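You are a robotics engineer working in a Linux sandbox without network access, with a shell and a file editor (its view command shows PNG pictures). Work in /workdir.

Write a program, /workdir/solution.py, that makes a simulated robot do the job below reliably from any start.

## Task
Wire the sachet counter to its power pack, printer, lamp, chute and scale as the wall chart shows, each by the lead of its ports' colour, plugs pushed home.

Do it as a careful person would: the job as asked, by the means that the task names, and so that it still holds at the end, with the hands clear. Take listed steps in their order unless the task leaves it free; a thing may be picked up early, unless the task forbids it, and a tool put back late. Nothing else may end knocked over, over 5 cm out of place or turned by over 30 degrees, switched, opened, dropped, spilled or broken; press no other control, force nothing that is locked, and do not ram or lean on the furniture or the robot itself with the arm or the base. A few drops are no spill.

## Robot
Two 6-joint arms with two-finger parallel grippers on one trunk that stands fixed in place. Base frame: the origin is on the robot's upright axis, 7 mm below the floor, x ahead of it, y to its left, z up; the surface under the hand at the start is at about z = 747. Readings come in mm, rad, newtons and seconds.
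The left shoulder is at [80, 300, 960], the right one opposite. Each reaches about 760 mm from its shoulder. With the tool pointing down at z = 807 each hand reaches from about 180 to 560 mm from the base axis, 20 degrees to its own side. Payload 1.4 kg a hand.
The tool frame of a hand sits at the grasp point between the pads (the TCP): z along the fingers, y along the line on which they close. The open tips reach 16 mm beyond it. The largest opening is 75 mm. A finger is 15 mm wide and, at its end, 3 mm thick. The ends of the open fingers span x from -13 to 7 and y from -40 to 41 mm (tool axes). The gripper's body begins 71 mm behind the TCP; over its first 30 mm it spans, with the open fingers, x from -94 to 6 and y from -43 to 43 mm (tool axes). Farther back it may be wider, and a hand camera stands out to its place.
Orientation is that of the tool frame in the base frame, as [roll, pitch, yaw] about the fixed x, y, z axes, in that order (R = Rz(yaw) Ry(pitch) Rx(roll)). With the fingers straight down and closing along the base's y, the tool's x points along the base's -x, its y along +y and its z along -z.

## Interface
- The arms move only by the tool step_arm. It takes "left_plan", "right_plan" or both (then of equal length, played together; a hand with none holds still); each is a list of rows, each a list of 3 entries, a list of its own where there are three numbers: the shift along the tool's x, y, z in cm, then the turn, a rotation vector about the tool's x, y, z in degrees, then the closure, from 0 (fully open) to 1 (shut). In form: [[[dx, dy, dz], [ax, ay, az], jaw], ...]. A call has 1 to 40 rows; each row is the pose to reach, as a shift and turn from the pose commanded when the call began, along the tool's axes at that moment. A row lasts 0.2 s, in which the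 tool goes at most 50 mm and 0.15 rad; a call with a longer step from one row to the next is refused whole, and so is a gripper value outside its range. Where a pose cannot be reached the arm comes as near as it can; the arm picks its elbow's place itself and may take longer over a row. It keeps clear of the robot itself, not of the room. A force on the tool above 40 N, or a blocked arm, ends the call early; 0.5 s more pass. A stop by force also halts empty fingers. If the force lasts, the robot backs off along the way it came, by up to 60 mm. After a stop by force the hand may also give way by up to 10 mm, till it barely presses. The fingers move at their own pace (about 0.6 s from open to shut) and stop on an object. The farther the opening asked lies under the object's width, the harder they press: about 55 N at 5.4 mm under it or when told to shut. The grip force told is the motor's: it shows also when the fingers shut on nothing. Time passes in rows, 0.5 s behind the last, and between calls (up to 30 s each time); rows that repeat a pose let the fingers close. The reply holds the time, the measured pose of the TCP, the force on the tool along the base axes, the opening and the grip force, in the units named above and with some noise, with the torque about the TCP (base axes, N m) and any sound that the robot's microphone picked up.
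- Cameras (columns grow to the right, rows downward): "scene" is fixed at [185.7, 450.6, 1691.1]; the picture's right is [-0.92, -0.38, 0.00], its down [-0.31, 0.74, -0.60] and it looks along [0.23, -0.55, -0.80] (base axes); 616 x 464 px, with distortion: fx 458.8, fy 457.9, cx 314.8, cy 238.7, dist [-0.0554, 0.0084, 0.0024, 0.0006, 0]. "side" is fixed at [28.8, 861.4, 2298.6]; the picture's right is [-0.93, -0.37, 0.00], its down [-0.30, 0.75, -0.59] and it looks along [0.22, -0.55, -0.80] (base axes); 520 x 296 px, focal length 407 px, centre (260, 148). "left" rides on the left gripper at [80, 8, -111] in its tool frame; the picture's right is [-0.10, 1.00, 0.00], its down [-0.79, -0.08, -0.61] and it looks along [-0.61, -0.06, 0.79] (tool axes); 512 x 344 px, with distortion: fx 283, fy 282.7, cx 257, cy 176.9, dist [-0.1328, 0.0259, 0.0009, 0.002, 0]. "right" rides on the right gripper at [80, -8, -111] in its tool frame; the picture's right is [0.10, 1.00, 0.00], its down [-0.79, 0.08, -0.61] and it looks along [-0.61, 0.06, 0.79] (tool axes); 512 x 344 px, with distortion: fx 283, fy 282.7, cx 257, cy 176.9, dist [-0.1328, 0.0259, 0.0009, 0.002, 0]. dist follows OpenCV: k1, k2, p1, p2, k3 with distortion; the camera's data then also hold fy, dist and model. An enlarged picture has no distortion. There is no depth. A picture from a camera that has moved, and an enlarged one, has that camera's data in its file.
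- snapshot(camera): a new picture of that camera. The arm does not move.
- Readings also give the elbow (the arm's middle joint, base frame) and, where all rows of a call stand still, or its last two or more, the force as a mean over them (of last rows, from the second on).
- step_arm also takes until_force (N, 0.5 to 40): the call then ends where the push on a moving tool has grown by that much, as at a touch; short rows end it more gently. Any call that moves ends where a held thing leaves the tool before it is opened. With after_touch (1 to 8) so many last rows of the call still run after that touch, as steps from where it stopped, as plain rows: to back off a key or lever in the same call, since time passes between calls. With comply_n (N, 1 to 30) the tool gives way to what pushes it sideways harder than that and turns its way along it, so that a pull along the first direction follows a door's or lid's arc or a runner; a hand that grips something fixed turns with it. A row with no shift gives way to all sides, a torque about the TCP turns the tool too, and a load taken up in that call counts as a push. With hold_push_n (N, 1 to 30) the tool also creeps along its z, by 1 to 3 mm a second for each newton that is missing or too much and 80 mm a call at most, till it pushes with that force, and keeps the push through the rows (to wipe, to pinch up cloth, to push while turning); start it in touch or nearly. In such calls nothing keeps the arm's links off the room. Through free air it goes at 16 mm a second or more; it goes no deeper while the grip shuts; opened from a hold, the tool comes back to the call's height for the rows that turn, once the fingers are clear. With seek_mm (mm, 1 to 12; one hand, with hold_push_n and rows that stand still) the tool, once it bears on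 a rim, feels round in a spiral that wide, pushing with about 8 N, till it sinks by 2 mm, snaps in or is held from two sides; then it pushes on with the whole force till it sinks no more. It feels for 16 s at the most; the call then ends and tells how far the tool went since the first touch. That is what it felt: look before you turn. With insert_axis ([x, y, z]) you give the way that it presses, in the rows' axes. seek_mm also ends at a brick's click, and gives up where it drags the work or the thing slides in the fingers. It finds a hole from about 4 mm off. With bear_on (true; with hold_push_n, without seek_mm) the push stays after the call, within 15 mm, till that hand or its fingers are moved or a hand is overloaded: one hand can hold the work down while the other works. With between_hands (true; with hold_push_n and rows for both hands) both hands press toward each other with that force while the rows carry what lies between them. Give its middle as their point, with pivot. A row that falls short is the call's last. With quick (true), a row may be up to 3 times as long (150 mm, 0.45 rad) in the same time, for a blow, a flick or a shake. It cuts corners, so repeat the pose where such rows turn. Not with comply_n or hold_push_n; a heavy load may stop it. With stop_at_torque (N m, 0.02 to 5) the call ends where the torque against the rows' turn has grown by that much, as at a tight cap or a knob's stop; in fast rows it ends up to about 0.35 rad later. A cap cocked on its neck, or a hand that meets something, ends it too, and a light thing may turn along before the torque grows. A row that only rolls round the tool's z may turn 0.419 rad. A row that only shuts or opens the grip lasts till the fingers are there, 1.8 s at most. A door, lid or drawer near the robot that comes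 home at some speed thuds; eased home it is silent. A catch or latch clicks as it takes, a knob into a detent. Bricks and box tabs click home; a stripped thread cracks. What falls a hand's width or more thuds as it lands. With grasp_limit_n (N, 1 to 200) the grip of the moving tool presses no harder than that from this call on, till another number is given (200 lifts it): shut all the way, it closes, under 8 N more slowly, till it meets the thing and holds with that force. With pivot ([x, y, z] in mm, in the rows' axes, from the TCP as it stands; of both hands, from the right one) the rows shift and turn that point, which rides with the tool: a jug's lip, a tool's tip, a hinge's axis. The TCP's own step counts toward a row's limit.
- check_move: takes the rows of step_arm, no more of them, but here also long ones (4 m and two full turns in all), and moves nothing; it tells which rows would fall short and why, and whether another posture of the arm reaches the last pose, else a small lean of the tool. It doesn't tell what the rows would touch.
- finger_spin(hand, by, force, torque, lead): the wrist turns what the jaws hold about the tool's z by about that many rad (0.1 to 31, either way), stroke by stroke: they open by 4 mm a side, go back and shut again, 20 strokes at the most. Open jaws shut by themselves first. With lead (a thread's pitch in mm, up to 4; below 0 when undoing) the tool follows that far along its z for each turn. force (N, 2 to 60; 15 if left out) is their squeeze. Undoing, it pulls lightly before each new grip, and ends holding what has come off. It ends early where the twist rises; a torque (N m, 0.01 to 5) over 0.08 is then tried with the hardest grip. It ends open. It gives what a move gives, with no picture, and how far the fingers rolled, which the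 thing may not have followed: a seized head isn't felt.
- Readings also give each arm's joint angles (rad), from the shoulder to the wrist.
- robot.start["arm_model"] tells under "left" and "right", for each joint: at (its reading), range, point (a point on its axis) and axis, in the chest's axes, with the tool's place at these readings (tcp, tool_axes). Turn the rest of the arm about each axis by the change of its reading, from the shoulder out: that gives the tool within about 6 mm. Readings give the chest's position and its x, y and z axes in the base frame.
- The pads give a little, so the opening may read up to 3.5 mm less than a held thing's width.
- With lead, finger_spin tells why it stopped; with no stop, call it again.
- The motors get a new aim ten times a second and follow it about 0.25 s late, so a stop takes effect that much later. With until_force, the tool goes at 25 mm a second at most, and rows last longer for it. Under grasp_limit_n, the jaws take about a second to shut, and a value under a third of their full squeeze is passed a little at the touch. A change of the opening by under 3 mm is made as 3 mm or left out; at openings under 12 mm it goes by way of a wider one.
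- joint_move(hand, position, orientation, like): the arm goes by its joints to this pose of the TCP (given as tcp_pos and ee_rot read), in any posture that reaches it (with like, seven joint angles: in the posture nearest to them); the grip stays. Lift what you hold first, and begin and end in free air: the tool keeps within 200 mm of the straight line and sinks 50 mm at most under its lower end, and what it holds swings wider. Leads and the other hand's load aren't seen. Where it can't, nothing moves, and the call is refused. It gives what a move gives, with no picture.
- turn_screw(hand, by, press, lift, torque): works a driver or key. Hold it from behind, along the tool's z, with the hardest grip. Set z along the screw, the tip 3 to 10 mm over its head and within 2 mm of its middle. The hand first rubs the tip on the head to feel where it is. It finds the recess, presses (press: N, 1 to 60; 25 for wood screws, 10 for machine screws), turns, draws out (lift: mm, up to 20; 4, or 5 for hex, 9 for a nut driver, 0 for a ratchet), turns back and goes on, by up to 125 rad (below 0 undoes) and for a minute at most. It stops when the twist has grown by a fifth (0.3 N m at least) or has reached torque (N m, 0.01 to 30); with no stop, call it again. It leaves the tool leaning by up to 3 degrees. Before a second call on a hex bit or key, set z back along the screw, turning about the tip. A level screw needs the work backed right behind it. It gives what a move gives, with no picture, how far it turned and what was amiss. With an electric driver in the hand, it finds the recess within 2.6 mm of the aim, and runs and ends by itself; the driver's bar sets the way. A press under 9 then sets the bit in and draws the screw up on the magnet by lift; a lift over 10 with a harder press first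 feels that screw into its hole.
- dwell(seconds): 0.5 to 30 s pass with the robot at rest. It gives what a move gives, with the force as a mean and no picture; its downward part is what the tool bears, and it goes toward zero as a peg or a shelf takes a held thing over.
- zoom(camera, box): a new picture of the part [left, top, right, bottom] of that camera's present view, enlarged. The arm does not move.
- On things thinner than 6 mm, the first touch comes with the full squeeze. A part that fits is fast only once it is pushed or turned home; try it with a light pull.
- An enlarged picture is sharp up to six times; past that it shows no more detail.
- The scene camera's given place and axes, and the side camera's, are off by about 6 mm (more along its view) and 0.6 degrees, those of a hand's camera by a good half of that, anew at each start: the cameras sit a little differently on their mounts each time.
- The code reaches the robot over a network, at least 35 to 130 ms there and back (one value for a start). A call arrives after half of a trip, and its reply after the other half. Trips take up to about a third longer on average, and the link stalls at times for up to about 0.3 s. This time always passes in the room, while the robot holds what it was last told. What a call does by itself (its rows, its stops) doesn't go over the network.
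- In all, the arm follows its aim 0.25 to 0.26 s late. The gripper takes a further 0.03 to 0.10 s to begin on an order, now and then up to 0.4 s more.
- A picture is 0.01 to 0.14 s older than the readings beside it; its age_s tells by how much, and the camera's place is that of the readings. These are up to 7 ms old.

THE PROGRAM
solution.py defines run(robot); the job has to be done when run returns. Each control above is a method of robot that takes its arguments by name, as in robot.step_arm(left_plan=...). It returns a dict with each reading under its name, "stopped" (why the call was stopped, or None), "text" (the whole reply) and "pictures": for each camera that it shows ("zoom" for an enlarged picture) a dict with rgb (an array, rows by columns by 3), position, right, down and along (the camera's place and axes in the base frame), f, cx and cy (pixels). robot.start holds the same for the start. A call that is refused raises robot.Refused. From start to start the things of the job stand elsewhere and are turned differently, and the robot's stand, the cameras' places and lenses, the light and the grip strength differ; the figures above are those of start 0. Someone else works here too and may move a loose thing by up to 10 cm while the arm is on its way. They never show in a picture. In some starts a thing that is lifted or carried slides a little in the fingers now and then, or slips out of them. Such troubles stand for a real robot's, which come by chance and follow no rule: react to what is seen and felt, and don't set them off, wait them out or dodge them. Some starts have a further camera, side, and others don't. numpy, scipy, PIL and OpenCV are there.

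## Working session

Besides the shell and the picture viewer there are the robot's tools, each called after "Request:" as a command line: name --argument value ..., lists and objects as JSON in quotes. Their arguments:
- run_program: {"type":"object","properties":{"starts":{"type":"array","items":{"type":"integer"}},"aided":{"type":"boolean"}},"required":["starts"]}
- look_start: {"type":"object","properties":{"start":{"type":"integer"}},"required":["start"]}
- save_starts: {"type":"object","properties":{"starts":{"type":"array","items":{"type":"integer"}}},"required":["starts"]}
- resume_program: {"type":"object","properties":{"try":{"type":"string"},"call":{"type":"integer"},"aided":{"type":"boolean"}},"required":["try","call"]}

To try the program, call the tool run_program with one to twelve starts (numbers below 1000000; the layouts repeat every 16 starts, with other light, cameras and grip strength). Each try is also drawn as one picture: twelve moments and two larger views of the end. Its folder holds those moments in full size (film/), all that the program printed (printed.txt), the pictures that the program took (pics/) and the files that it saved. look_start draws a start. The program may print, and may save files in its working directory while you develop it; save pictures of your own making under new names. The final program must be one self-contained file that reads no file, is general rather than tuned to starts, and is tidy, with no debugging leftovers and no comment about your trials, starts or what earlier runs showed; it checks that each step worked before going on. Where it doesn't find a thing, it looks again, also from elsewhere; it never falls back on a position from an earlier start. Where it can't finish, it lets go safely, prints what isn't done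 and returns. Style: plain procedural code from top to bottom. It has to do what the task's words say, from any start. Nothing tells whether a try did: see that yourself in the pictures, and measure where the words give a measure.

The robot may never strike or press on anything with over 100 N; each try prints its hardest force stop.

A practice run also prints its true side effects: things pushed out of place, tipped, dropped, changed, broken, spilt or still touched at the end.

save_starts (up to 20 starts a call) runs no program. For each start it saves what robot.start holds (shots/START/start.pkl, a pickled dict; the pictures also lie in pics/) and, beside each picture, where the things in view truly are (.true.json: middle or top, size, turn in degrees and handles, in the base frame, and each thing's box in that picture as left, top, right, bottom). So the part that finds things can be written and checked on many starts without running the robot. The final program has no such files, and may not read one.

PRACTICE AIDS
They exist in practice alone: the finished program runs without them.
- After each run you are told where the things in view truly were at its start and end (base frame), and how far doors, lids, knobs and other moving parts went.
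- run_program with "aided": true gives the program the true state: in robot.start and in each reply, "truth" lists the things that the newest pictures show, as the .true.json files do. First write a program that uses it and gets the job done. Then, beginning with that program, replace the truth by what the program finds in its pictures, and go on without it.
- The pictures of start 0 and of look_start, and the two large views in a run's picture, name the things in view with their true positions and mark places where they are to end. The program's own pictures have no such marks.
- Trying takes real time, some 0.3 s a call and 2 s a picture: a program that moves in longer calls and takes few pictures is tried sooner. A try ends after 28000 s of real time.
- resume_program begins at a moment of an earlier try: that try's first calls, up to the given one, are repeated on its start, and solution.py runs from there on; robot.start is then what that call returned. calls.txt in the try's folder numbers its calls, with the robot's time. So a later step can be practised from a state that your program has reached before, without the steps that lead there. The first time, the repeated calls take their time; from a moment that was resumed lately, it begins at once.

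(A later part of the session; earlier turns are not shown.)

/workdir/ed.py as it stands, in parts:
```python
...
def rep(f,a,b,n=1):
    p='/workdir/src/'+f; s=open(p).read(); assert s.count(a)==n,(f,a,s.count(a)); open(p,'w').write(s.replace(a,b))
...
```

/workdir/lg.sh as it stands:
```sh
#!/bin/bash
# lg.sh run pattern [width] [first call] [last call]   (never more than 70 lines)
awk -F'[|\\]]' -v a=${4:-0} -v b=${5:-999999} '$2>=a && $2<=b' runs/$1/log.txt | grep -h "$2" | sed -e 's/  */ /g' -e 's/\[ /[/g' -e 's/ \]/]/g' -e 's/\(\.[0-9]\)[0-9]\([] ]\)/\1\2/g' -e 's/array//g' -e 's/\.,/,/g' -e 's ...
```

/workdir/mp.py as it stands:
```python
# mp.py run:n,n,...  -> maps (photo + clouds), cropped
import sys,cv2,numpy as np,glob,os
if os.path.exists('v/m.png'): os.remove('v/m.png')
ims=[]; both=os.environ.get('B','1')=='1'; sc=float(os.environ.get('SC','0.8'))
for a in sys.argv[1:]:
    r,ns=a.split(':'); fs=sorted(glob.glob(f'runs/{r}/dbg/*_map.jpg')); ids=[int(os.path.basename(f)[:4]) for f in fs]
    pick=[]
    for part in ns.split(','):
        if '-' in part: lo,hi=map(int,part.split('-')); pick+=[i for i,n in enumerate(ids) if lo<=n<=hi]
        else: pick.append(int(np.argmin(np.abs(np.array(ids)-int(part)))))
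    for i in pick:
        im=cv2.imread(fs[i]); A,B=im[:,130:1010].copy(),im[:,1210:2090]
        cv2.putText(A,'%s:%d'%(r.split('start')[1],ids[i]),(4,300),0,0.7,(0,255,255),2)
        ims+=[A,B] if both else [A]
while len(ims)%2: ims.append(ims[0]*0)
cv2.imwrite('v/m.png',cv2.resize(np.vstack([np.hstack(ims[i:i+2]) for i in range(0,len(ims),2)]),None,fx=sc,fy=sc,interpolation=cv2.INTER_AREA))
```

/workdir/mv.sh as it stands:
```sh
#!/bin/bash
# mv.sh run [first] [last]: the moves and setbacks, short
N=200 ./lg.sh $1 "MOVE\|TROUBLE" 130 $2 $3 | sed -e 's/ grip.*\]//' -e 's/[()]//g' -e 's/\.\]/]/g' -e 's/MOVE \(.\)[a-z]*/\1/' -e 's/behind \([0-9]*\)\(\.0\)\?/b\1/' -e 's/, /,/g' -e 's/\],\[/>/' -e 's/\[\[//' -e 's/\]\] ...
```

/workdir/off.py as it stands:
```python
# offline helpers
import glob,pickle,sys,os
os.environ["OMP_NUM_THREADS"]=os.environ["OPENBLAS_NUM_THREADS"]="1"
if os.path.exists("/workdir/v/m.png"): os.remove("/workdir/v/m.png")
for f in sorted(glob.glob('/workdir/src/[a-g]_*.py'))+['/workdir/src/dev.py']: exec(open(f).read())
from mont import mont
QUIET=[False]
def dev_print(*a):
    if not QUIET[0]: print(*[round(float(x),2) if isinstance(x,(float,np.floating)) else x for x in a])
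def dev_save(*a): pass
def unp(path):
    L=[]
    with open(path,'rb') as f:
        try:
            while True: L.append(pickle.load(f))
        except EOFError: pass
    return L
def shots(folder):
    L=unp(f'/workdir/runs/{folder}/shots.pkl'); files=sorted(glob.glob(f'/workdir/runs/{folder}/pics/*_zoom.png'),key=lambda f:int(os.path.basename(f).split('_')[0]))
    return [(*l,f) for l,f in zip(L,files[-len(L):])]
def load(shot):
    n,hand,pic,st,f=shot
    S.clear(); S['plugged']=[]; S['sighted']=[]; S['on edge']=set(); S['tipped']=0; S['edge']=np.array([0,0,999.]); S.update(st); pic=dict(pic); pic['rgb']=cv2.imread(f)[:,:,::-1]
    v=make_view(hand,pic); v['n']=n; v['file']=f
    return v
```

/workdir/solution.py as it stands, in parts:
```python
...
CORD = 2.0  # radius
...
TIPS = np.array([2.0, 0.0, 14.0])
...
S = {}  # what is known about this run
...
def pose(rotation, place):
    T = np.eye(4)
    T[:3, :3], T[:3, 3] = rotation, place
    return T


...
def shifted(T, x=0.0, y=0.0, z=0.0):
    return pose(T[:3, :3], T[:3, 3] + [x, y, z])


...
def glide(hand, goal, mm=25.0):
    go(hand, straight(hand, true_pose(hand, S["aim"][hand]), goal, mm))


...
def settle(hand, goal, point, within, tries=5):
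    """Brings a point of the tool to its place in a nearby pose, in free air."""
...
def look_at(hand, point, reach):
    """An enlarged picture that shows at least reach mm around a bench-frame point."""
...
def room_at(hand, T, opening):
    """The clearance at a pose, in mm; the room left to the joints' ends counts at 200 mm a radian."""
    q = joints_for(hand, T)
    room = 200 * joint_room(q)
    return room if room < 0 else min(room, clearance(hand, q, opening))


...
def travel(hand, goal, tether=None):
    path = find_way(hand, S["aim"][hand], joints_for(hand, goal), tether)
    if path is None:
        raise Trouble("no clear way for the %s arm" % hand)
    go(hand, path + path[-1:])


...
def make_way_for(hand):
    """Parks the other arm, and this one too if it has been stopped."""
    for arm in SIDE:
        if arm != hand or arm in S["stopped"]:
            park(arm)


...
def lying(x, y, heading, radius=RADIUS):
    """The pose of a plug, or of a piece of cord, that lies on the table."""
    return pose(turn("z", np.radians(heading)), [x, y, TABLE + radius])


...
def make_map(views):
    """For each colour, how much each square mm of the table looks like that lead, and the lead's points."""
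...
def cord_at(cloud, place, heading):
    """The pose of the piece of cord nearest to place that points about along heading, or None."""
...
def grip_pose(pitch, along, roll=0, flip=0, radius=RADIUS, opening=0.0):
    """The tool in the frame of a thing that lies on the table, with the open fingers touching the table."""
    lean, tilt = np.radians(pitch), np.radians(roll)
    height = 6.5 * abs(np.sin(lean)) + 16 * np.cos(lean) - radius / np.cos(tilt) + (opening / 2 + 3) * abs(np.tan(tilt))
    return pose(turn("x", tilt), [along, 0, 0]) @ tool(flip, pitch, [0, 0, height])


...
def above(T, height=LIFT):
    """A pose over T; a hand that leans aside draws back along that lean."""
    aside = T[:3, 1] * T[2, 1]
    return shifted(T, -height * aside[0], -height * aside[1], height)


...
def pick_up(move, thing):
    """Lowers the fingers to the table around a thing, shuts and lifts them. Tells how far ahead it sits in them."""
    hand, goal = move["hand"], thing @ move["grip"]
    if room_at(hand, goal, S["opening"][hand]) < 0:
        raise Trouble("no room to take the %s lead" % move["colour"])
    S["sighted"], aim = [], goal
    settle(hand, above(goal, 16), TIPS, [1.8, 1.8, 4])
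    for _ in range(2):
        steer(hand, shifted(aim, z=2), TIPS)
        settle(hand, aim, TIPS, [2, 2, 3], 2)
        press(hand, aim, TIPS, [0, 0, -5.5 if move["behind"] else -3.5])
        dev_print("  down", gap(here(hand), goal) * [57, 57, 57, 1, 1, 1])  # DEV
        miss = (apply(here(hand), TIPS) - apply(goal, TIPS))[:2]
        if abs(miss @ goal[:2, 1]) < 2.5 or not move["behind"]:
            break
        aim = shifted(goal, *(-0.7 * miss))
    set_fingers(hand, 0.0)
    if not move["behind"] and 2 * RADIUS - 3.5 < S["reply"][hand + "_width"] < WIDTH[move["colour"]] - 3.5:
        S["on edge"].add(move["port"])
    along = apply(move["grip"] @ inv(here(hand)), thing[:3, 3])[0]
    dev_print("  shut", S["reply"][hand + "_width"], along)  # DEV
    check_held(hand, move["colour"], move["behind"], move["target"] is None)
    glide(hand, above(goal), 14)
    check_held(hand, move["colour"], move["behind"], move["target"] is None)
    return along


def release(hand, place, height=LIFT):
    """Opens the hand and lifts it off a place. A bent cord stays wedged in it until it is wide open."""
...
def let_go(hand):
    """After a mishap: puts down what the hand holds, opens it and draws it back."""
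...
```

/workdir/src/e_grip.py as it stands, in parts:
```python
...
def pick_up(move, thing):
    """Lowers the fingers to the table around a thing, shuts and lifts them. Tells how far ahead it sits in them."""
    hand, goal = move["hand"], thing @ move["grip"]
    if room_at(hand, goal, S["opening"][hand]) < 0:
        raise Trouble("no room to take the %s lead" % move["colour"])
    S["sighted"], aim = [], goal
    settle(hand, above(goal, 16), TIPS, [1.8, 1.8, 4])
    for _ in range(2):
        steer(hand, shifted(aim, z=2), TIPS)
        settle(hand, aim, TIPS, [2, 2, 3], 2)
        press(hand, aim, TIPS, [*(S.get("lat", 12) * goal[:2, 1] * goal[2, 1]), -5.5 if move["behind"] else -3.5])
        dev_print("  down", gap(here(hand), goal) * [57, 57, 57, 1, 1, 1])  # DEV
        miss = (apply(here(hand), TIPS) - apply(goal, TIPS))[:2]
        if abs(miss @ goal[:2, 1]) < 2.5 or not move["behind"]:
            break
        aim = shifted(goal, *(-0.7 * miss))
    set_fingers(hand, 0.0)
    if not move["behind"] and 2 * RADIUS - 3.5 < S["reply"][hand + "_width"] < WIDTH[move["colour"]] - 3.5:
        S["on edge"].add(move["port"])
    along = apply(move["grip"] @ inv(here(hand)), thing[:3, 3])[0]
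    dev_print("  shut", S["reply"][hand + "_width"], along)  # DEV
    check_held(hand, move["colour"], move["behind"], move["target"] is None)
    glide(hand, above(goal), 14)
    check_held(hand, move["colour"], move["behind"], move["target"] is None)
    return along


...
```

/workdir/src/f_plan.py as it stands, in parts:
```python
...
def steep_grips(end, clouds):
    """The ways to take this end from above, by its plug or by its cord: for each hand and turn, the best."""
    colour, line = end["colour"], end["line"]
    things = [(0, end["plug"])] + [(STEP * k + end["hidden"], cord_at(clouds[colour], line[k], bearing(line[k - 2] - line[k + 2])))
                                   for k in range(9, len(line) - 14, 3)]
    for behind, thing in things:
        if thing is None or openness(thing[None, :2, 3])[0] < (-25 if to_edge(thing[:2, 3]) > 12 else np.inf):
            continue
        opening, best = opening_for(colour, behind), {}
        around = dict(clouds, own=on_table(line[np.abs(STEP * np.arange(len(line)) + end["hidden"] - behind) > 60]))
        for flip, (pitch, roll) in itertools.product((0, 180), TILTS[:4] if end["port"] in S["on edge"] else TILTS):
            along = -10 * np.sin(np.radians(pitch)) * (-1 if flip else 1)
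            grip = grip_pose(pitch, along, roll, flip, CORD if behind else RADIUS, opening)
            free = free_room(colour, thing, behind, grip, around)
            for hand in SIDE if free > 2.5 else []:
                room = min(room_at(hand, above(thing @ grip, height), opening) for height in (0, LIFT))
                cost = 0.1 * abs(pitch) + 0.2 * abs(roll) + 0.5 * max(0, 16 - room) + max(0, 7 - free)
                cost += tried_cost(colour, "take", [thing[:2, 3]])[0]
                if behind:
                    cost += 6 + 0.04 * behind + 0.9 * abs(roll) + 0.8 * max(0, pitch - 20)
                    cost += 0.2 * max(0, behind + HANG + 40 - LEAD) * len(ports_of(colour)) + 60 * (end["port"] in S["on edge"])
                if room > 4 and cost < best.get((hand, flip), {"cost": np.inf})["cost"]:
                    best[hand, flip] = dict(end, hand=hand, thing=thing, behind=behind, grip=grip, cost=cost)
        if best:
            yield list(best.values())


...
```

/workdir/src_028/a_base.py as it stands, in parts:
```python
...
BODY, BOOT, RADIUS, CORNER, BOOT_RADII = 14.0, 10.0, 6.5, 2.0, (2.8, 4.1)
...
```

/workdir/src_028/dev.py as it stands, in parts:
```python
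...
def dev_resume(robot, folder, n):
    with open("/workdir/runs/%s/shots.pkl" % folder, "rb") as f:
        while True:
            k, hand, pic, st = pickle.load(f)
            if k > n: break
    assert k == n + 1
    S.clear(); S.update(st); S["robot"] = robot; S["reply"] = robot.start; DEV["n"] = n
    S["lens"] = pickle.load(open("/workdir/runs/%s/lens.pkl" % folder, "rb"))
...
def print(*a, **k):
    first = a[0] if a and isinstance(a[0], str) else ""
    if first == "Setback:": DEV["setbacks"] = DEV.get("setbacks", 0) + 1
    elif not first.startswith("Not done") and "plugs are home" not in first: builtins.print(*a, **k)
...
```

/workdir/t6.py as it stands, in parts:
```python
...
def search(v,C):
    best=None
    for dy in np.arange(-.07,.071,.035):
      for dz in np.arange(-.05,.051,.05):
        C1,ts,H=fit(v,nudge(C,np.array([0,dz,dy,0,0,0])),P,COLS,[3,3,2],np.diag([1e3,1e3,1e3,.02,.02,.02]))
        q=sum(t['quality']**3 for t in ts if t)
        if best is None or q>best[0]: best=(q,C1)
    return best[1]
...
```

```bash
cd /workdir && cat src/[a-f]_*.py src/dev.py > solution.py && cat >> solution.py <<'F'
def run(robot):
    dev_resume(robot, "028_start59", 99)
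    res = {}
    for hand, colour, x, y in (("right", "red", -33, -200), ("right", "white", -110, -120), ("left", "red", -30, 20), ("left", "white", -92, 30)):
        make_way_for(hand)
        thing = lying(x, y, -90, CORD)
        for lat, off in ((12, 2.5), (20, 0), (12, 0), (0, 3), (20, 2.5), (0, 0)):
            S["lat"] = lat
            grip = pose(np.eye(3), [0, off, 0]) @ grip_pose(0, 0, 22, 0, CORD, 15.0)
            grip = max([pose(np.eye(3), [0, off, 0]) @ grip_pose(0, 0, 22, flip, CORD, 15.0) for flip in (0, 180)], key=lambda g: room_at(hand, thing @ g, 15.0))
            S["opening"][hand] = 15.0
            try:
                travel(hand, above(thing @ grip))
                _, clouds = make_map([look_at(hand, thing[:3, 3], 70)])
                c = clouds[colour]; near = c[np.argmin(np.linalg.norm(c[:, :2] - [x, y], axis=1))]
                now = cord_at(c, near[:2], -90)
                move = dict(hand=hand, colour=colour, behind=100, grip=grip, target=thing, port=0)
                pick_up(move, now)
                res.setdefault((lat, off), []).append(S["reply"][hand + "_width"])
                goal = shifted(thing @ grip, x=-6, z=2)
                glide(hand, above(goal, 10), 14); settle(hand, goal, TIPS, [8, 8, 3], 2); release(hand, goal)
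            except Trouble as t:
                res.setdefault((lat, off), []).append(str(t)[4:11]); let_go(hand)
    for k in res: print(k, res[k])
F
```

```text
(no output)
```

Request:
resume_program --try "028_start59" --call 99 --aided true

```text
start 59: the program ran to its end; ended at 558 s after 387 calls; force stops 0; side effects: none; picture: runs/029_start59/film.png
truly, at the start (base frame, mm): black lead middle [384.0, 93.0, 746.0]; black plug middle [364.0, 287.0, 749.0], turned -18.0 degrees; black plug middle [351.0, -115.0, 750.0], turned 157.0 degrees; white lead middle [438.0, 28.0, 745.0]; white plug middle [438.0, 221.0, 750.0], turned -29.0 degrees; white plug middle [419.0, -183.0, 749.0], turned 162.0 degrees; yellow lead middle [281.0, -45.0, 745.0]; yellow plug middle [254.0, 169.0, 749.0], turned -11.0 degrees; yellow plug middle [312.0, -260.0, 749.0], turned -170.0 degrees; red lead middle [503.0, -73.0, 745.0]; red plug middle [506.0, 145.0, 749.0], turned -1.0 degrees; red plug middle [501.0, -291.0, 749.0], turned 178.0 degrees; blue lead middle [380.0, -7.0, 746.0]; blue plug middle [408.0, 208.0, 750.0], turned -12.0 degrees; blue plug middle [374.0, -224.0, 749.0], turned -180.0 degrees; large check weight middle [511.0, 410.0, 775.0], turned 2.0 degrees
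truly, at the end (base frame, mm): black lead middle [380.0, 96.0, 746.0]; black plug middle [364.0, 289.0, 749.0], turned -11.0 degrees; black plug middle [352.0, -115.0, 750.0], turned 165.0 degrees; white lead middle [395.0, 18.0, 746.0]; white plug middle [435.0, 201.0, 750.0], turned -60.0 degrees; white plug middle [401.0, -193.0, 749.0], turned 180.0 degrees; yellow lead middle [281.0, -45.0, 745.0]; yellow plug middle [312.0, -260.0, 749.0], turned -170.0 degrees; red lead middle [496.0, -87.0, 746.0]; red plug middle [483.0, 127.0, 749.0], turned 5.0 degrees; red plug middle [479.0, -302.0, 749.0], turned 173.0 degrees; blue lead middle [373.0, -7.0, 746.0]; blue plug middle [405.0, 206.0, 750.0], turned -17.0 degrees; blue plug middle [374.0, -224.0, 749.0], turned -178.0 degrees; large check weight middle [511.0, 410.0, 775.0], turned 2.0 degrees; large check weight middle [510.0, 464.0, 775.0], turned 2.0 degrees
(12, 2.5) ['fingers', 1.9, 'fingers', 'fingers']
(20, 0) ['fingers', 'fingers', 'fingers', 'fingers']
(12, 0) ['fingers', 'fingers', 'fingers', 'fingers']
(0, 3) [2.7, 2.7, 2.1, 'fingers']
(20, 2.5) ['fingers', 'fingers', 'fingers', 'fingers']
(0, 0) ['fingers', 'fingers', 1.1, 'fingers']
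```

```bash
cd /workdir && python3 - <<'E'
s=open('solution.py').read()
s=s.replace('for lat, off in ((12, 2.5), (20, 0), (12, 0), (0, 3), (20, 2.5), (0, 0)):','for lat, off, S["down"] in ((-10, 3, 5.5), (0, 4.5, 5.5), (-10, 5, 5.5), (0, 3, 10), (-10, 4.5, 10), (0, 3.01, 5.5)):')
s=s.replace('-5.5 if move["behind"]','-S["down"] if move["behind"]').replace('(lat, off), [])','(lat, off, S["down"]), [])')
open('solution.py','w').write(s)
E
cp solution.py x29.py
```

```text
(no output)
```

Request:
resume_program --try "028_start59" --call 99 --aided true

```text
start 59: the program ran to its end; ended at 598 s after 386 calls; force stops 0; side effects: none; picture: runs/030_start59/film.png
truly, at the start (base frame, mm): black lead middle [384.0, 93.0, 746.0]; black plug middle [364.0, 287.0, 749.0], turned -18.0 degrees; black plug middle [351.0, -115.0, 750.0], turned 157.0 degrees; white lead middle [438.0, 28.0, 745.0]; white plug middle [438.0, 221.0, 750.0], turned -29.0 degrees; white plug middle [419.0, -183.0, 749.0], turned 162.0 degrees; yellow lead middle [281.0, -45.0, 745.0]; yellow plug middle [254.0, 169.0, 749.0], turned -11.0 degrees; yellow plug middle [312.0, -260.0, 749.0], turned -170.0 degrees; red lead middle [503.0, -73.0, 745.0]; red plug middle [506.0, 145.0, 749.0], turned -1.0 degrees; red plug middle [501.0, -291.0, 749.0], turned 178.0 degrees; blue lead middle [380.0, -7.0, 746.0]; blue plug middle [408.0, 208.0, 750.0], turned -12.0 degrees; blue plug middle [374.0, -224.0, 749.0], turned -180.0 degrees; large check weight middle [511.0, 410.0, 775.0], turned 2.0 degrees
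truly, at the end (base frame, mm): black lead middle [383.0, 93.0, 746.0]; black plug middle [364.0, 287.0, 749.0], turned -18.0 degrees; black plug middle [351.0, -116.0, 750.0], turned 158.0 degrees; white lead middle [434.0, 25.0, 746.0]; white plug middle [434.0, 216.0, 750.0], turned -33.0 degrees; white plug middle [419.0, -186.0, 749.0], turned 162.0 degrees; yellow lead middle [281.0, -45.0, 745.0]; yellow plug middle [312.0, -260.0, 749.0], turned -170.0 degrees; red lead middle [496.0, -62.0, 745.0]; red plug middle [465.0, 152.0, 749.0], turned 18.0 degrees; red plug middle [498.0, -279.0, 749.0], turned 179.0 degrees; blue lead middle [379.0, -7.0, 746.0]; blue plug middle [408.0, 208.0, 750.0], turned -13.0 degrees; blue plug middle [374.0, -224.0, 749.0], turned -179.0 degrees; large check weight middle [511.0, 410.0, 775.0], turned 2.0 degrees; large check weight middle [510.0, 464.0, 775.0], turned 2.0 degrees
(-10, 3, 5.5) ['fingers', 2.3, 'left ar', 2.3]
(0, 4.5, 5.5) ['fingers', 2.3, 2.9, 2.1]
(-10, 5, 5.5) ['fingers', 2.3, 2.7, 2.1]
(0, 3, 10) [1.1, 2.7, 2.3, 2.3]
(-10, 4.5, 10) [2.5, 1.7, 'oom to ', 2.3]
(0, 3.01, 5.5) [2.9, 1.7, 'oom to ', 1.9]
```

```bash
cd /workdir && python3 - <<'E'
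from ed import *
rep('e_grip.py','''[*(S.get("lat", 12) * goal[:2, 1] * goal[2, 1]), -5.5 if move["behind"] else -3.5]''','''[0, 0, -5.5 - 9 * abs(goal[2, 1]) if move["behind"] else -3.5]''')
rep('f_plan.py','''            grip = grip_pose(pitch, along, roll, flip, CORD if behind else RADIUS, opening)
''','''            grip = shifted(grip_pose(pitch, along, roll, flip, CORD if behind else RADIUS, opening), y=roll / (7 if behind else 22))
''')
E
for r in runs/028_*; do echo "$(basename $r) moves $(grep -c MOVE $r/log.txt): $(grep TROUBLE $r/log.txt | grep -v 'no lead can' | sed -e 's/^\[[0-9.]*|//' -e 's/\] TROUBLE//' -e 's/the //g' | cut -c1-40 | head -6 | tr '\n' ';')"; done; ./mv.sh 028_start20 1331 3000 | cut -c1-90 | tail -32; B=0 SC=0.6 python3 mp.py 028_start20:1331,1633,2000,2500
```

```text
028_start17 moves 18: 325 right arm did not get through;
028_start20 moves 60: 597 another lead is in way of red one;767 fingers do not hold blue lead;1010 white plug sits askew in fingers;1495 no room to take red lead;1837 red lead does not lie as it seemed ;
028_start22 moves 16: 
028_start23 moves 16: 
028_start24 moves 26: 613 another lead is in way of blue one;641 another lead is in way of blue one;865 fingers do not hold white lead;
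028_start26 moves 16: 578 blue plug does not go in;
028_start28 moves 17: 
028_start31 moves 20: 808 blue plug does not go in;
028_start37 moves 16: 
028_start41 moves 20: 
028_start59 moves 24: 109 fingers do not hold red lead;145 fingers do not hold red lead;180 fingers do not hold red lead;214 fingers do not hold red lead;252 fingers do not hold red lead;288 fingers do not hold red lead;
028_start75 moves 23: 734 blue plug does not go in;924 fingers do not hold blue lead;

[1331] r red 8 b150 -222,-293,-79>-256,-137,-80 242 
[1371] r red 3 b165 -190,-123,-8>-239,-172,80 225 
[1413] r red 3 b165 -242,-168,56>-232,-178,60 265 
[1452] r red 8 b120 -287,-325,-81>-251,-192,-80 275 
[1491] l red 3 b150 -205,-83,6>-204,-158,100 349  ! no room to take red lead
[1519] r red 8 b90 -300,-240,-74>-226,-121,-80 384 
[1556] l red 8 b105 -261,-114,-93>-208,-57,-80 436 
[1594] l red 3 b90 -220,-66,-101>-185,68,-120 493 
[1633] r red 3 b45 -219,32,-112>-222,-66,-100 551 
[1671] l red 3 b75 -222,-26,-114>-192,55,-120 565 
[1710] l red 3 b90 -189,58,-146>-214,-46,-100 648 
[1750] l red 3 b75 -238,-55,-98>-217,-161,-100 669 
[1792] r red 8 b45 -237,-180,-65>-178,-266,-80 697 
[1831] r red 3 b120 -102,-72,-49>-211,-67,-80 735  ! red MOVED
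[1861] l red 3 b165 -144,-58,20>-225,-116,20 809 
[1896] r red 3 b225 -269,-159,55>-183,-405,60 845 
[1933] r red 3 b105 -152,-296,43>-202,-126,60 874 
[1972] r red 8 b120 -164,-339,-40>-170,-285,0 898 
[2009] r red 8 b165 -244,-265,-74>-239,-123,-80 943 
[2049] l red 8 b135 -289,-187,-68>-197,-189,-20 991 
[2088] r red 3 b180 -268,-97,73>-261,-237,80 1061 
[2125] l red 3 b45 -173,-161,0>-112,-45,-20 1071 
[2162] l red 3 b75 -143,-35,-7>-140,-36,20 1123 
[2201] r red 8 b105 -229,-245,-51>-169,-174,-20 1152 
[2238] r red 8 b45 -183,-247,-34>-92,-271,-60 1194 
[2279] r red 8 b135 -160,-207,-66>-233,-102,-80 1236 
[2317] l red 8 b240 -238,-11,-106>-252,76,-80 1286 
[2354] l red 8 b165 -262,1,-90>-196,71,-40 1317 
[2397] l red 8 b135 -238,47,-97>-197,-14,-20 1361 
[2436] l red 8 b195 -258,33,-90>-264,107,-80 1417 
[2475] l red 8 b195 -267,102,-108>-196,182,-100 1446 
```

```bash
cd /workdir && for r in 41 59; do grep -n "stopped\|Stopped\|force" runs/028_start$r/log.txt | cut -c1-260 | head -4; done; cat snaps.py | head -20
```

```text
406:[562.0|475]    >> ['stopped in row 1 (left hand): the force on the tool passed its limit at 40 N (the readings are from after the stop); the commanded pose is now the measured one']
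411:[570.0|482]    >> ['stopped in row 1 (left hand): the force on the tool passed its limit at 59 N (the readings are from after the stop); the commanded pose is now the measured one']
621:[770.8|638]    >> ['stopped in row 1 (left hand): the force on the tool passed its limit at 40 N (the readings are from after the stop); the commanded pose is now the measured one']
import re,sys,glob
for d in sorted(sum([glob.glob('runs/%s_start*'%a) for a in sys.argv[1:]],[])):
    out=[]; port=None; last=None; snap=False
    for l in open(d+'/log.txt'):
        m=re.search(r'\]   port (\d)',l)
        if m: port=int(m.group(1)); last=None
        if 'snap' in l: snap=True
        m=re.search(r'\]   push (\d+) \[(.*?)\] \[(.*?)\]',l)
        if m:
            f=-float(m.group(3).split()[0])
            if snap: out.append((port%5,'%s:%s/%.0f'%('KWYRB'[port%5],last,f))); snap=False
            last='%.0f'%f
    print(d[5:],' '.join(o[1] for o in sorted(out)))
```

```bash
cd /workdir && ./lg.sh 028_start41 "MOVE\|push\|ease\|>>\|touch\|held\|lean\|seated\|pull" 150 440 500 | head -34; echo; ./lg.sh 028_start17 "MOVE\|push\|>>\|touch\|TROUB\|check\|down\|laid" 200 295 326 | head
```

```text
[463] MOVE left white 6 behind 0 [([-50, 207, 70.]), ([-150, 165, 80.])] grip [-0. -0.4 -0.9] 101 
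[475] >> ['stopped in row 1 (left hand): the force on the tool passed its limit at 40 N (the readings are from after the stop); the commanded pose is 
[482] >> ['stopped in row 1 (left hand): the force on the tool passed its limit at 59 N (the readings are from after the stop); the commanded pose is 

[313] MOVE right blue 9 behind 0 [([-89, -311, -95.]), ([-150, -335, -20.])] grip [0. 0.2 -1.] 106 
[323] down [-0.2 0.0 0.0 -0.1 -0.6 -0.2]
[325] >> ['stopped in row 6 (right hand): the held thing left the tool; the commanded pose is now the measured one']
[325] TROUBLE the right arm did not get through
```

```bash
cd /workdir && ./lg.sh 028_start26 "MOVE\|push\|ease\|>>\|touch\|held\|pull\|TROUB" 120 500 580 | tail -14; echo; ./lg.sh 028_start31 "MOVE\|push\|ease\|>>\|touch\|held\|pull\|TROUB" 120 730 809 | tail -14;  echo; ./lg.sh 028_start75 "MOVE\|push\|ease\|>>\|touch\|held\|pull\|TROUB" 120 650 735 | tail -14
```

```text
[548] push 5 [-4.2 -0.7 1.5] [-13.2 -0.9 7.7] [-0.2 -0.2 -0.4]
[549] push 9 [-3.8 -1.4 1.9] [-13.5 -0.7 7.7] [-0.3 -0.0 -0.4]
[550] push 13 [-3.5 -1.6 2.0] [-16.9 -1.7 6.] [-0.4 0.0 -0.5]
[553] held [-0.4 1.3 -0.1 1.3 0.1 0.7] 16.0
[560] touch [-5.5 0.7 -8.4]
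[561] push 5 [-5.1 0.1 -7.9] [-4.2 -0.5 -0.7] [-0.0 1.0 0.1]
[562] push 9 [-5.3 -0.3 -7.9] [-7.1 0.8 -2.1] [-0.0 1.0 0.0]
[563] push 13 [-5.0 -1. -8.0] [-10.6 -1.0 -2.9] [-0.1 0.9 -0.2]
[566] held [-0.8 1.7 -0.0 1.9 -0.1 0.6] 16.0
[573] touch [-4.8 1.3 -3.1]
[574] push 5 [-4.5 0.7 -2.4] [-4.3 -0.2 0.5] [-0.3 1.4 0.0]
[575] push 9 [-4.4 0.2 -2.1] [-7.4 0.1 0.5] [-0.3 1.3 0.0]
[576] push 13 [-4.4 0.0 -2.6] [-13.1 -1.2 0.8] [-0.3 1.3 0.1]
[578] TROUBLE the blue plug does not go in

[786] push 9 [5.1 -0.8 2.5] [-15.0 -1.7 3.8] [-0.6 -0.2 0.3]
[787] push 13 [5.2 -0.6 3.1] [-17.5 -0.7 2.] [-0.7 -0.0 0.2]
[788] push 17 [5.7 -1.1 2.8] [-20.0 -1.1 1.9] [-0.6 0.0 0.2]
[789] push 21 [5.5 -1.3 2.6] [-25.2 -3.7 2.4] [-0.8 0.0 0.1]
[791] pull 4 [-23.1 -8.8 -18.9]
[793] held [0.7 -2.3 0.8 8.1 0.8 -1.2] 16.1
[800] touch [1.6 0.3 0.2]
[801] push 5 [4.9 0.3 3.7] [-6.8 -0.2 0.5] [0.3 -0.1 0.4]
[802] push 9 [5.1 -0.1 3.7] [-12.4 -2.2 1.4] [0.0 -0.0 0.3]
[803] push 13 [5.1 -0.3 3.7] [-19.2 -1.3 2.4] [-0.1 0.2 0.3]
[804] push 17 [5.2 -0.4 3.8] [-20.7 -1.9 0.5] [-0.1 0.1 0.3]
[805] push 21 [5.3 -0.5 3.7] [-22.0 -2.3 1.3] [-0.2 0.2 0.2]
[807] pull 4 [-17.9 -4.5 -13.2]
[808] TROUBLE the blue plug does not go in

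[704] push 13 [1.5 11.5 -1.1] [-13.9 1.3 0.8] [1.7 0.3 1.0]
[707] held [-0.2 0.8 0.2 5.5 0.1 -1.0] 16.1
[714] touch [0.7 8.0 -1.9]
[715] push 5 [2.5 8.7 -0.0] [-8.0 2. 0.4] [1.6 0.0 0.7]
[716] push 9 [3.1 10.1 -0.0] [-11.6 1.0 -0.3] [1.7 0.5 0.8]
[717] push 13 [2.9 11.2 -0.1] [-17.0 1.3 1.2] [1.7 0.4 0.9]
[718] push 17 [3.1 11.3 0.0] [-17.7 0.9 0.5] [1.9 0.4 0.9]
[719] push 21 [3.0 11.4 0.0] [-19.7 1.4 0.6] [1.9 0.3 0.9]
[722] held [-0.1 0.9 0.1 5.7 -0.2 -1.1] 16.1
[729] touch [0.7 8.3 -1.7]
[730] push 5 [2.1 9. -0.2] [-6.0 1.6 0.3] [1.5 0.2 0.4]
[731] push 9 [2.3 9.7 -0.1] [-12.7 1.3 1.1] [1.5 0.3 0.5]
[732] push 13 [2.4 10.6 -0.0] [-15.2 1.6 0.9] [1.6 0.3 0.7]
[734] TROUBLE the blue plug does not go in
```

```bash
cd /workdir && cat tr.py | head -20; ./lg.sh 028_start41 "down\|shut\|laid" 150 463 490; python3 tr.py 028_start41 left 472 485 2>&1 | cut -c1-170
```

```text
# tr.py run hand lo hi : tips, force, width, joints, clearance
exec(open('off.py').read())
a=sys.argv[1:]
for r,h,lo,hi in zip(a[::4],a[1::4],map(int,a[2::4]),map(int,a[3::4])):
    load([s for s in shots(r) if s[0]<lo][-1])
    for n,aim,rep in unp(f'runs/{r}/replies.pkl'):
        if lo<=n<=hi:
            S['reply']=rep; S['aim']=aim; T=here(h)
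            print(n,apply(T,TIPS).round(1),(turn('z',-S['cal'][0])@rep[h+'_wrist_force']).round(),rep[h+'_width'],read_joints(h) if os.environ.get('Q') else '', round(clearance(h,read_joints(h),rep[h+'_width'])), round(clearance(h,aim[h],rep[h+'_width'])))
[474] down [-0.3 -0.0 0.1 -3.9 0.6 0.9]
[475] shut 17.1 -0.79
[481] laid [0.4 0.4 -0.1 -6.6 1.7 3.5] 17.1
472 [-54.2 200.8 -30. ] [-2.  0.  6.] 29.1  32 30
473 [-54.3 201.1 -30.1] [-3.  0.  6.] 29.1  33 30
474 [-56.  199.7 -30.6] [-1. -0.  3.] 28.8  35 39
475 [-48.6 198.8 -25.4] [ 1.  1. -1.] 17.1  32 39
476 [-73.9 206.7  25.3] [ 2. -1. -1.] 17.1  55 56
478 [-175.7  173.    29.9] [1. 1. 0.] 17.1  75 75
479 [-160.5  168.8  -20.2] [-1.  0.  2.] 17.1  72 75
480 [-157.5  169.6  -26.2] [-10.  -1.  23.] 17.1  73 70
481 [-157.   170.1  -26.1] [-11.  -1.  26.] 17.1  73 68
482 [-155.5  169.   -27.6] [-0.  0.  4.] 30.0  73 68
483 [-157.2  169.7  -14.9] [ 1. -1. -1.] 30.0  72 72
484 [-168.4  172.6   31.1] [ 2. -1. -0.] 60.0  73 75
```

```bash
cd /workdir && cat t22.py; ./mv.sh 028_start26 400 700; ./mv.sh 028_start31 640 900;  ./mv.sh 028_start75 580 1100; B=0 SC=0.6 python3 mp.py 028_start26:480,600 028_start31:700,830 028_start75:630,760; cp v/m.png v/m1.png
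```

```text
# show the close "again" views with their clouds
exec(open('off.py').read())
ims=[]
for a in sys.argv[1:]:
    r,ns=a.split(':'); L={s[0]:s for s in shots(r)}
    for n in map(int,ns.split(',')):
        v=load(L[n]); layers,clouds=make_map([v])
        QUIET[0]=True; P=[p for c in COLOURS for p in find_plugs(layers,clouds,c)]
        A,B=dev_map_image([v],clouds,P)
        m=B.sum(2)>0; ys,xs=np.nonzero(m); cy,cx=int(ys.mean()),int(xs.mean())
        A,B=[np.pad(i,((110,110),(110,110),(0,0)))[cy+20:cy+200,cx:cx+220] for i in (A,B)]
        im=cv2.resize(v['image'].astype(np.uint8)[::-1,::-1],(268,180),interpolation=cv2.INTER_AREA)
        ims.append(np.hstack([im,A,B])[:,:,::-1])
while len(ims)%2: ims.append(ims[0]*0)
cv2.imwrite('v/m.png',np.vstack([np.hstack(ims[i:i+2]) for i in range(0,len(ims),2)]))

[412] l red 3 b75 -177,-109,42>-223,-84,80 28 
[450] r red 3 b0 -207,-14,75 5 
[499] r blue 9 b0 -145,-328,-90 92 s24 ! blue plug does not go in
[606] r blue 9 b0 -52,-387,-20 2 
[658] r blue 4 b0 -159,-22,80 39 

[681] r blue 4 b135 -131,-144,97>-113,-268,80 72 
[718] r blue 4 b0 -103,-113,70 0  ! blue plug does not go in
[836] r blue 4 b0 -55,-90,40 7 
[888] r yellow 7 b0 -201,-270,-45 87 s-12

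[611] r blue 9 b120 -184,-85,-73>-190,-181,-60 116 
[649] r blue 9 b0 -148,-297,-65 2  ! blue plug does not go in
[762] r blue 9 b0 -73,-359,-30 0 
[835] r blue 4 b165 -76,-144,98>-101,-322,100 84 
[873] r blue 4 b150 -177,-239,85>-116,-283,80 41 
[910] r blue 4 b0 -131,-129,65 7  ! MISS blue lead
[947] r yellow 7 b45 -237,-228,-80>-144,-189,40 108 
[985] r yellow 7 b0 -95,-169,25 28 
[1042] r yellow 2 b0 -275,97,75 9 
[1093] r blue 4 b165 -188,-275,83>-201,-422,100 102 
```

View /workdir/v/m1.png

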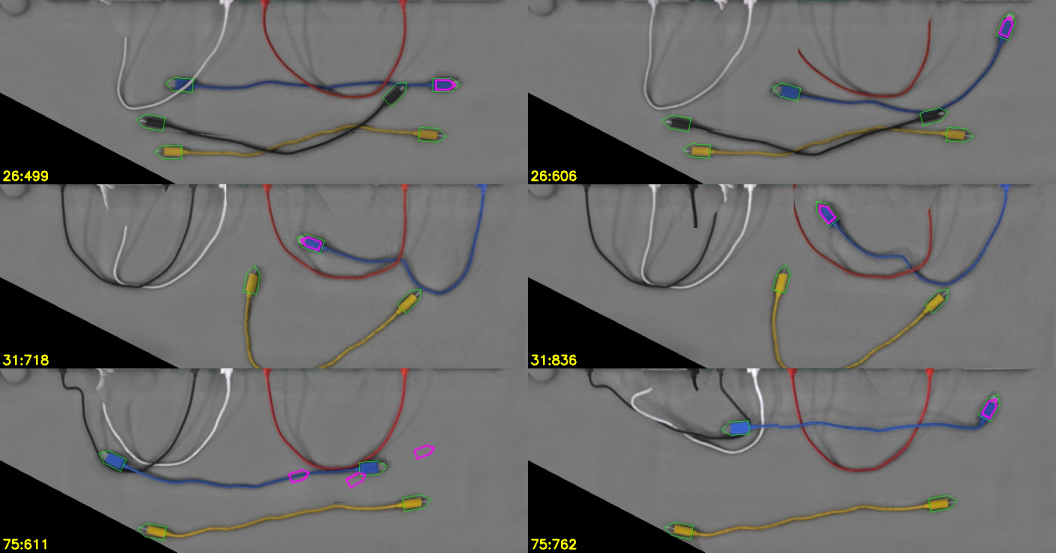

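```bash
cd /workdir && ./lg.sh 028_start26 "  port\|>>\|touch\|held\|lean\|push 13" 130 510 580 | cut -c1-110; ./lg.sh 028_start26 "steer" 150 553 561; python3 tr.py 028_start26 right 550 563; echo; ./lg.sh 028_start31 "  port\|>>\|touch\|held\|push 13\|fit" 110 740 809
```

```text
[518] held [-0.2 0.1 0.2 0.3 -0.2 1.4] 16.2
[519] port 9 [-0.4 0.5 -0.9] {8: 0.92, 9: 0.95}
[519] lean 0.0 -6.7
[525] touch [-5.4 -0.9 -1.8]
[528] push 13 [-4.9 -1.8 -1.0] [-17.9 -0.8 5.5] [-0.4 0.2 -0.2]
[531] held [-0.8 -0.3 0.0 0.6 -0.1 1.2] 16.0
[532] port 9 [-0.3 0.5 -0.2] {8: 0.92, 9: 0.96}
[532] lean 0.0 -5.75
[534] touch [-2.2 -0.3 -0.2]
[537] push 13 [1.4 -1.3 0.0] [-12.0 -0.5 -0.1] [-0.4 0.2 -0.2]
[540] held [-0.7 -4.7 -0.0 1.5 -0.0 2.2] 16.0
[541] port 9 [-0.9 0.7 -0.4] {8: 0.9}
[541] lean 1.4 -1.01
[547] touch [-4.1 -0.5 1.8]
[550] push 13 [-3.5 -1.6 2.0] [-16.9 -1.7 6.] [-0.4 0.0 -0.5]
[553] held [-0.4 1.3 -0.1 1.3 0.1 0.7] 16.0
[554] port 9 [-0.2 1.6 -0.4] {8: 0.89, 9: 0.94}
[554] lean 0.0 -10.07
[560] touch [-5.5 0.7 -8.4]
[563] push 13 [-5.0 -1. -8.0] [-10.6 -1.0 -2.9] [-0.1 0.9 -0.2]
[566] held [-0.8 1.7 -0.0 1.9 -0.1 0.6] 16.0
[567] port 9 [-0.1 0.6 -0.3] {8: 0.92, 9: 0.95}
[567] lean 0.0 -11.37
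[573] touch [-4.8 1.3 -3.1]
[576] push 13 [-4.4 0.0 -2.6] [-13.1 -1.2 0.8] [-0.3 1.3 0.1]
[555] steer [0. 15. -0. -106. 0. -10.] [-0. 29. 2. -114. 0. -9.] [0.3 1.1 0.0 -2.5 -0.5 -3.9]
[556] steer [0. -11. 0. 0. 0. 0.] [-0. -4. 0. 2. 1. 1.] [0.3 1.0 -0.0 -2.3 -0.7 -2.8]
[557] steer [8. 0. 0. -13. 14. 0.] [7. 3. -2. 0. 12. 0.] [-0.1 1.1 -0.1 -2.2 -0.8 -3.3]
[558] steer [5. 0. 0. -14. 7. 0.] [4. -0. 0. -1. 6. -2.] [-0.4 1.0 -0.1 -2.2 -0.4 -3.2]
[559] steer [0. 0. 0. -14. -0. 6.] [-1. -2. 2. -1. -2. 7.] [-0.0 1.0 -0.3 -2.6 0.0 -3.1]
[560] steer [-5. 11. -0. -45. -7. -9.] [-4. 22. 1. -23. -7. -6.] [-0.0 1.1 0.1 -7.5 0.7 -8.4]
550 [ -37.7 -377.7   -3. ] [-17.  -2.   6.] 16.0  -3 -68
551 [ -38.  -376.6   -2.8] [-3.  0.  4.] 16.0  0 -4
552 [ -57.1 -376.5   -9.9] [ 1. -0. -2.] 16.0  17 17
555 [ -38.8 -375.2   -6.7] [-0. -0.  1.] 16.0  8 6
556 [ -38.5 -375.5   -5.6] [ 0. -0. -2.] 16.0  8 6
557 [ -38.4 -375.    -6.1] [-1. -1.  1.] 16.0  8 5
558 [ -38.4 -374.6   -6. ] [-1. -1.  1.] 16.0  8 4
559 [ -38.8 -374.3   -5.9] [-2.  0.  2.] 16.0  8 4
560 [ -38.7 -374.9  -11.2] [-1. -1.  2.] 16.0  8 3
561 [ -38.3 -375.6  -10.7] [-4. -1. -1.] 16.0  7 -14
562 [ -38.4 -376.1  -10.7] [-7.  1. -2.] 16.0  6 -38
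563 [ -38.2 -376.6  -10.9] [-11.  -1.  -3.] 16.0  5 -61

[743] touch [-0.9 1.2 -0.8]
[746] push 13 [3.0 0.8 1.9] [-18.3 -1.4 3.1] [0.2 0.2 0.4]
[752] fit blue [-0.1 -5.7 0.4 -0.0 0.2 0.8] 0.86
[752] held [-0.1 -5.5 0.7 6.1 0.6 0.1] 16.1
[753] port 4 [-0.2 0.8 0.1] {2: 0.97, 3: 0.8, 4: 0.93, 7: 0.92}
[757] touch [-0.1 2.7 1.0]
[760] push 13 [3.1 1.6 2.6] [-14.6 -1.6 1.3] [0.4 0.1 0.5]
[766] fit blue [-0.5 -4.1 0.1 0.2 -0.1 1.3] 0.77
[766] fit blue [0.3 -4.5 0.8 1. -0.1 1.0] 0.8
[766] held [0.1 -10.0 1.5 7. 0.5 1.2] 16.1
[767] port 4 [-0.0 0.4 -0.0] {2: 0.98, 4: 0.94, 7: 0.92}
[770] touch [-1.5 -0.9 -3.7]
[773] push 13 [4.1 -1.1 1.8] [-15.9 -1.6 2.1] [-0.7 0.3 0.1]
[779] fit blue [0.1 10.0 -0.8 0.7 0.2 -3.0] 1.01
[779] held [0.2 0.0 0.7 8.2 0.8 -1.6] 16.1
[780] port 4 [-0.1 0.4 -0.1] {2: 0.97, 4: 0.93, 7: 0.91}
[784] touch [1.8 0. 0.7]
[787] push 13 [5.2 -0.6 3.1] [-17.5 -0.7 2.] [-0.7 -0.0 0.2]
[793] fit blue [0.5 -2.3 0.1 -0.1 0. 0.4] 0.86
[793] held [0.7 -2.3 0.8 8.1 0.8 -1.2] 16.1
[794] port 4 [-0.1 0.4 0.2] {2: 0.97, 3: 0.79, 4: 0.94, 7: 0.93}
[800] touch [1.6 0.3 0.2]
[803] push 13 [5.1 -0.3 3.7] [-19.2 -1.3 2.4] [-0.1 0.2 0.3]
```

```bash
cd /workdir && cat sh.py | head; python3 - <<'E'
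exec(open('off.py').read())
ims=[]
for r,ns in (('028_start26',(519,541,554)),('028_start31',(753,767,794))):
    L={s[0]:s for s in shots(r)}
    row=[]
    for n in ns:
        im=cv2.imread(L[n][4]).astype(float); im=np.clip(255*(im/np.percentile(im,99))**0.7,0,255).astype(np.uint8)[::-1,::-1]
        row.append(cv2.resize(im,(448,300),interpolation=cv2.INTER_AREA))
    ims.append(np.hstack(row))
cv2.imwrite('v/m.png',np.vstack(ims))
E
```

```text
exec(open('off.py').read())
files=[]
for a in sys.argv[3:]:
    r,rng=a.split(':'); L=shots(r)
    for part in rng.split(','):
        lo,hi=(part.split('-')*2)[:2]
        for s in L:
            if int(lo)<=s[0]<=int(hi):
                im=cv2.imread(s[4])[::-1,::-1].copy(); cv2.putText(im,str(s[0]),(4,22),0,0.8,(0,255,255),2); files.append(im)
mont(files,'v/m.png',int(sys.argv[1]),int(sys.argv[2]))
```

View /workdir/v/m.png

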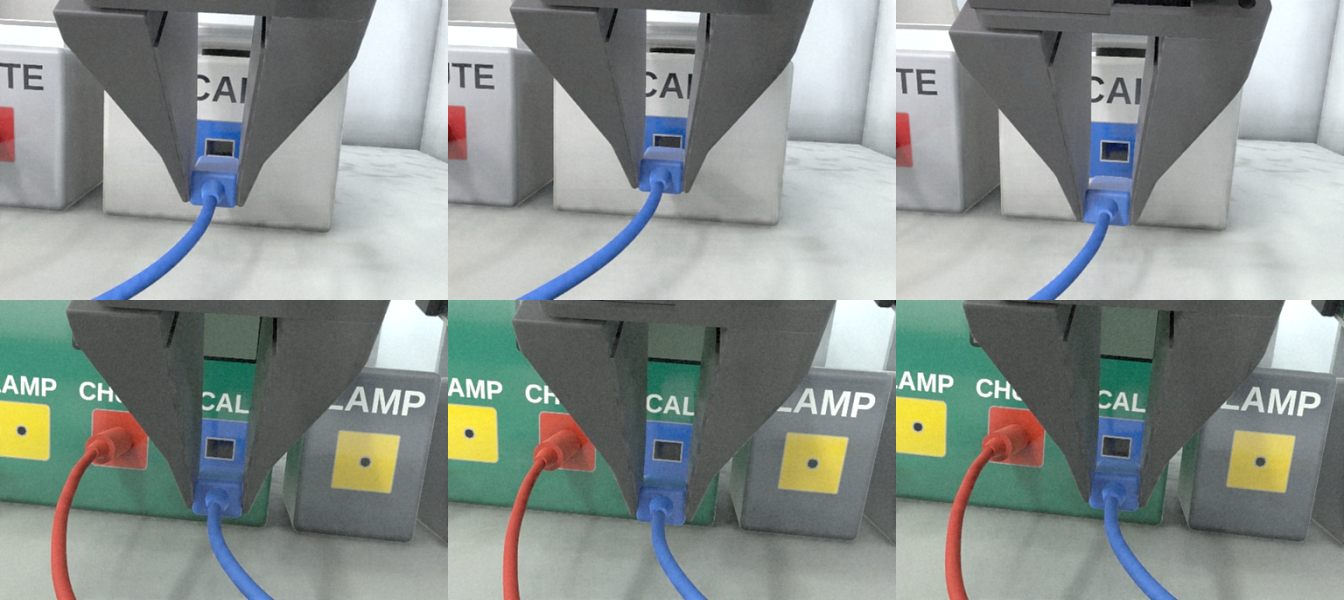

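```bash
cd /workdir && cat > t52.py <<'E'
import glob,re,collections,sys
C=collections.Counter()
for f in sorted(glob.glob('runs/%s/log.txt'%sys.argv[1])):
    seq=[]; head=None
    def flush():
        if seq:
            C[len(seq)]+=1
            if len(seq)>int(sys.argv[2]): print(f[6:8],f[14:-8],head,' | '.join(seq))
    for l in open(f):
        if 'MOVE' in l: flush(); seq=[]; p=l.split(); head=p[0].split('|')[1]+p[3][:3]+p[4]+' '+(p[-1] if p[-1][0]=='s' else '')
        elif ' held ' in l and '>>' not in l: h=[float(x) for x in re.search(r'held \[(.*)\]',l)[1].split()]
        elif ' push 5 ' in l: v=[float(x) for x in re.search(r'push 5 \[(.*?)\]',l)[1].split()]; seq.append('h%.0f p%.0f %.1f,%.1f,%.1f'%(h[3],h[1],*v))
    flush()
print(sorted(C.items()))
E
python3 t52.py '02[48]_*' 1 | cut -c1-170
```

```text
24 0 168]red8  h0 p-0 -0.7,-0.5,-3.3 | h-0 p-0 0.3,-0.7,-0.4
24 0 349]whi6  h0 p2 2.2,0.4,-1.4 | h-0 p-3 1.5,0.5,0.7 | h-1 p-5 1.4,-0.3,0.5 | h-1 p-3 0.5,1.1,0.5 | h-1 p-6 1.1,3.0,-1.6
24 0 670]blu4 s24 h5 p1 1.1,1.8,0.3 | h6 p-0 6.5,0.2,1.1
24 0 987]yel7  h4 p7 -0.2,-1.6,-1.7 | h4 p7 6.7,-0.7,0.2
24 12 560]whi1 s12 h4 p-3 -1.2,0.3,-0.7 | h5 p2 0.1,-0.8,0.2 | h6 p2 3.7,2.3,-0.8
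24 15 324]whi6  h1 p1 1.6,-1.8,1.3 | h2 p3 3.2,0.1,1.3
24 19 685]blu9  h4 p1 -0.0,2.0,-1.4 | h6 p1 2.0,1.9,0.5 | h7 p1 4.6,0.8,0.4
24 2 135]red8  h1 p0 -0.6,1.6,-0.9 | h1 p0 3.9,-0.6,1.3
24 2 397]whi6  h2 p-2 0.5,1.7,-2.8 | h4 p1 4.3,0.4,-0.9
24 25 315]blu9  h2 p-4 3.9,-0.3,1.3 | h4 p1 2.8,-0.2,0.7
24 25 1002]yel2  h0 p0 -0.5,-2.0,0.1 | h0 p0 4.1,1.7,-0.1
24 29 230]whi6  h3 p-5 -1.2,-0.0,-3.0 | h5 p-0 2.5,-0.0,-0.3
24 29 553]bla5 s-12 h-1 p1 2.2,-1.7,-1.4 | h-1 p-1 2.5,-0.9,-1.0
24 3 649]bla0 s24 h3 p0 -0.7,2.8,0.1 | h4 p-2 -0.9,1.5,0.6
24 30 133]red8  h1 p-1 -0.1,-0.3,-1.8 | h1 p-1 3.2,-0.5,0.2
24 30 529]blu9  h2 p-2 0.6,0.7,-0.6 | h4 p-1 5.4,0.2,1.8
24 30 1008]yel7 s24 h2 p-0 -0.8,-0.1,-0.7 | h2 p-0 5.6,-0.7,0.2
24 43 365]whi1 s24 h4 p-1 -1.1,-0.3,-0.1 | h6 p4 3.0,1.1,-0.5
24 43 523]blu9  h3 p1 0.8,2.1,-1.4 | h4 p1 2.8,1.1,1.3
28 17 624]whi1  h3 p1 2.1,3.8,-4.8 | h3 p1 6.5,1.2,-0.8
28 20 1038]whi6  h3 p-2 -0.9,1.3,-3.2 | h4 p1 2.3,0.1,-0.5
28 22 593]blu9  h2 p1 1.1,2.3,2.0 | h2 p1 2.6,1.9,-0.9
28 23 416]whi6  h2 p-3 0.6,-0.7,-0.5 | h3 p1 1.6,-0.8,1.0
28 23 645]blu9 s-24 h6 p1 -5.5,-0.6,-7.1 | h7 p0 -2.4,-0.4,-0.7 | h8 p-1 -1.0,-1.0,0.6 | h8 p1 3.4,-0.4,1.3
28 24 751]blu4  h2 p-2 -0.5,-2.3,-2.8 | h2 p0 3.5,0.1,-0.3
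28 26 499]blu9 s24 h0 p0 -5.1,-1.3,-1.2 | h1 p-0 0.2,-0.7,-0.0 | h2 p-5 -4.3,-0.8,1.6 | h1 p1 -5.2,0.2,-8.0 | h2 p2 -4.5,0.8,-2.4
28 28 587]whi1  h3 p-3 1.5,3.0,0.1 | h3 p-4 4.4,2.3,2.5
28 31 718]blu4  h6 p0 3.1,0.3,2.1 | h6 p-6 2.9,1.9,2.6 | h7 p-10 4.0,-0.8,2.1 | h8 p0 5.1,-0.8,2.7 | h8 p-2 4.9,0.3,3.8
28 37 100]red8 s24 h3 p0 -2.6,-1.5,-4.9 | h3 p0 4.4,-0.2,0.8
28 37 560]blu4  h2 p-1 4.0,0.1,0.1 | h3 p-1 4.7,-0.7,-0.9 | h3 p-0 5.7,-0.6,-0.4 | h4 p-6 5.7,-0.9,2.9 | h4 p-6 10.5,-0.1,0.9
28 37 880]yel7 s24 h0 p-0 5.7,-0.4,0.6 | h0 p-0 11.7,-0.6,1.1
28 41 686]bla5  h3 p-0 -0.9,-1.4,-1.9 | h4 p-0 1.9,-0.6,0.6
28 59 670]whi1  h5 p3 0.0,-2.4,-0.4 | h5 p10 3.0,0.8,-2.1
28 59 780]blu9 s12 h-2 p1 1.7,-1.7,0.8 | h-1 p1 8.6,0.3,-0.3
28 75 136]red8  h2 p0 -1.2,-1.1,-3.0 | h2 p0 -1.1,1.0,-1.9 | h2 p0 3.1,-0.3,0.4
28 75 649]blu9  h3 p1 -1.5,12.2,-2.8 | h4 p1 0.5,9.9,-1.9 | h5 p1 1.2,8.7,-1.1 | h6 p1 2.5,8.8,-0.0 | h6 p1 2.1,9.0,-0.3
28 75 762]blu9  h1 p7 1.9,2.7,0.7 | h1 p11 3.9,0.8,-0.9
[(1, 199), (2, 28), (3, 3), (4, 1), (5, 5)]
```

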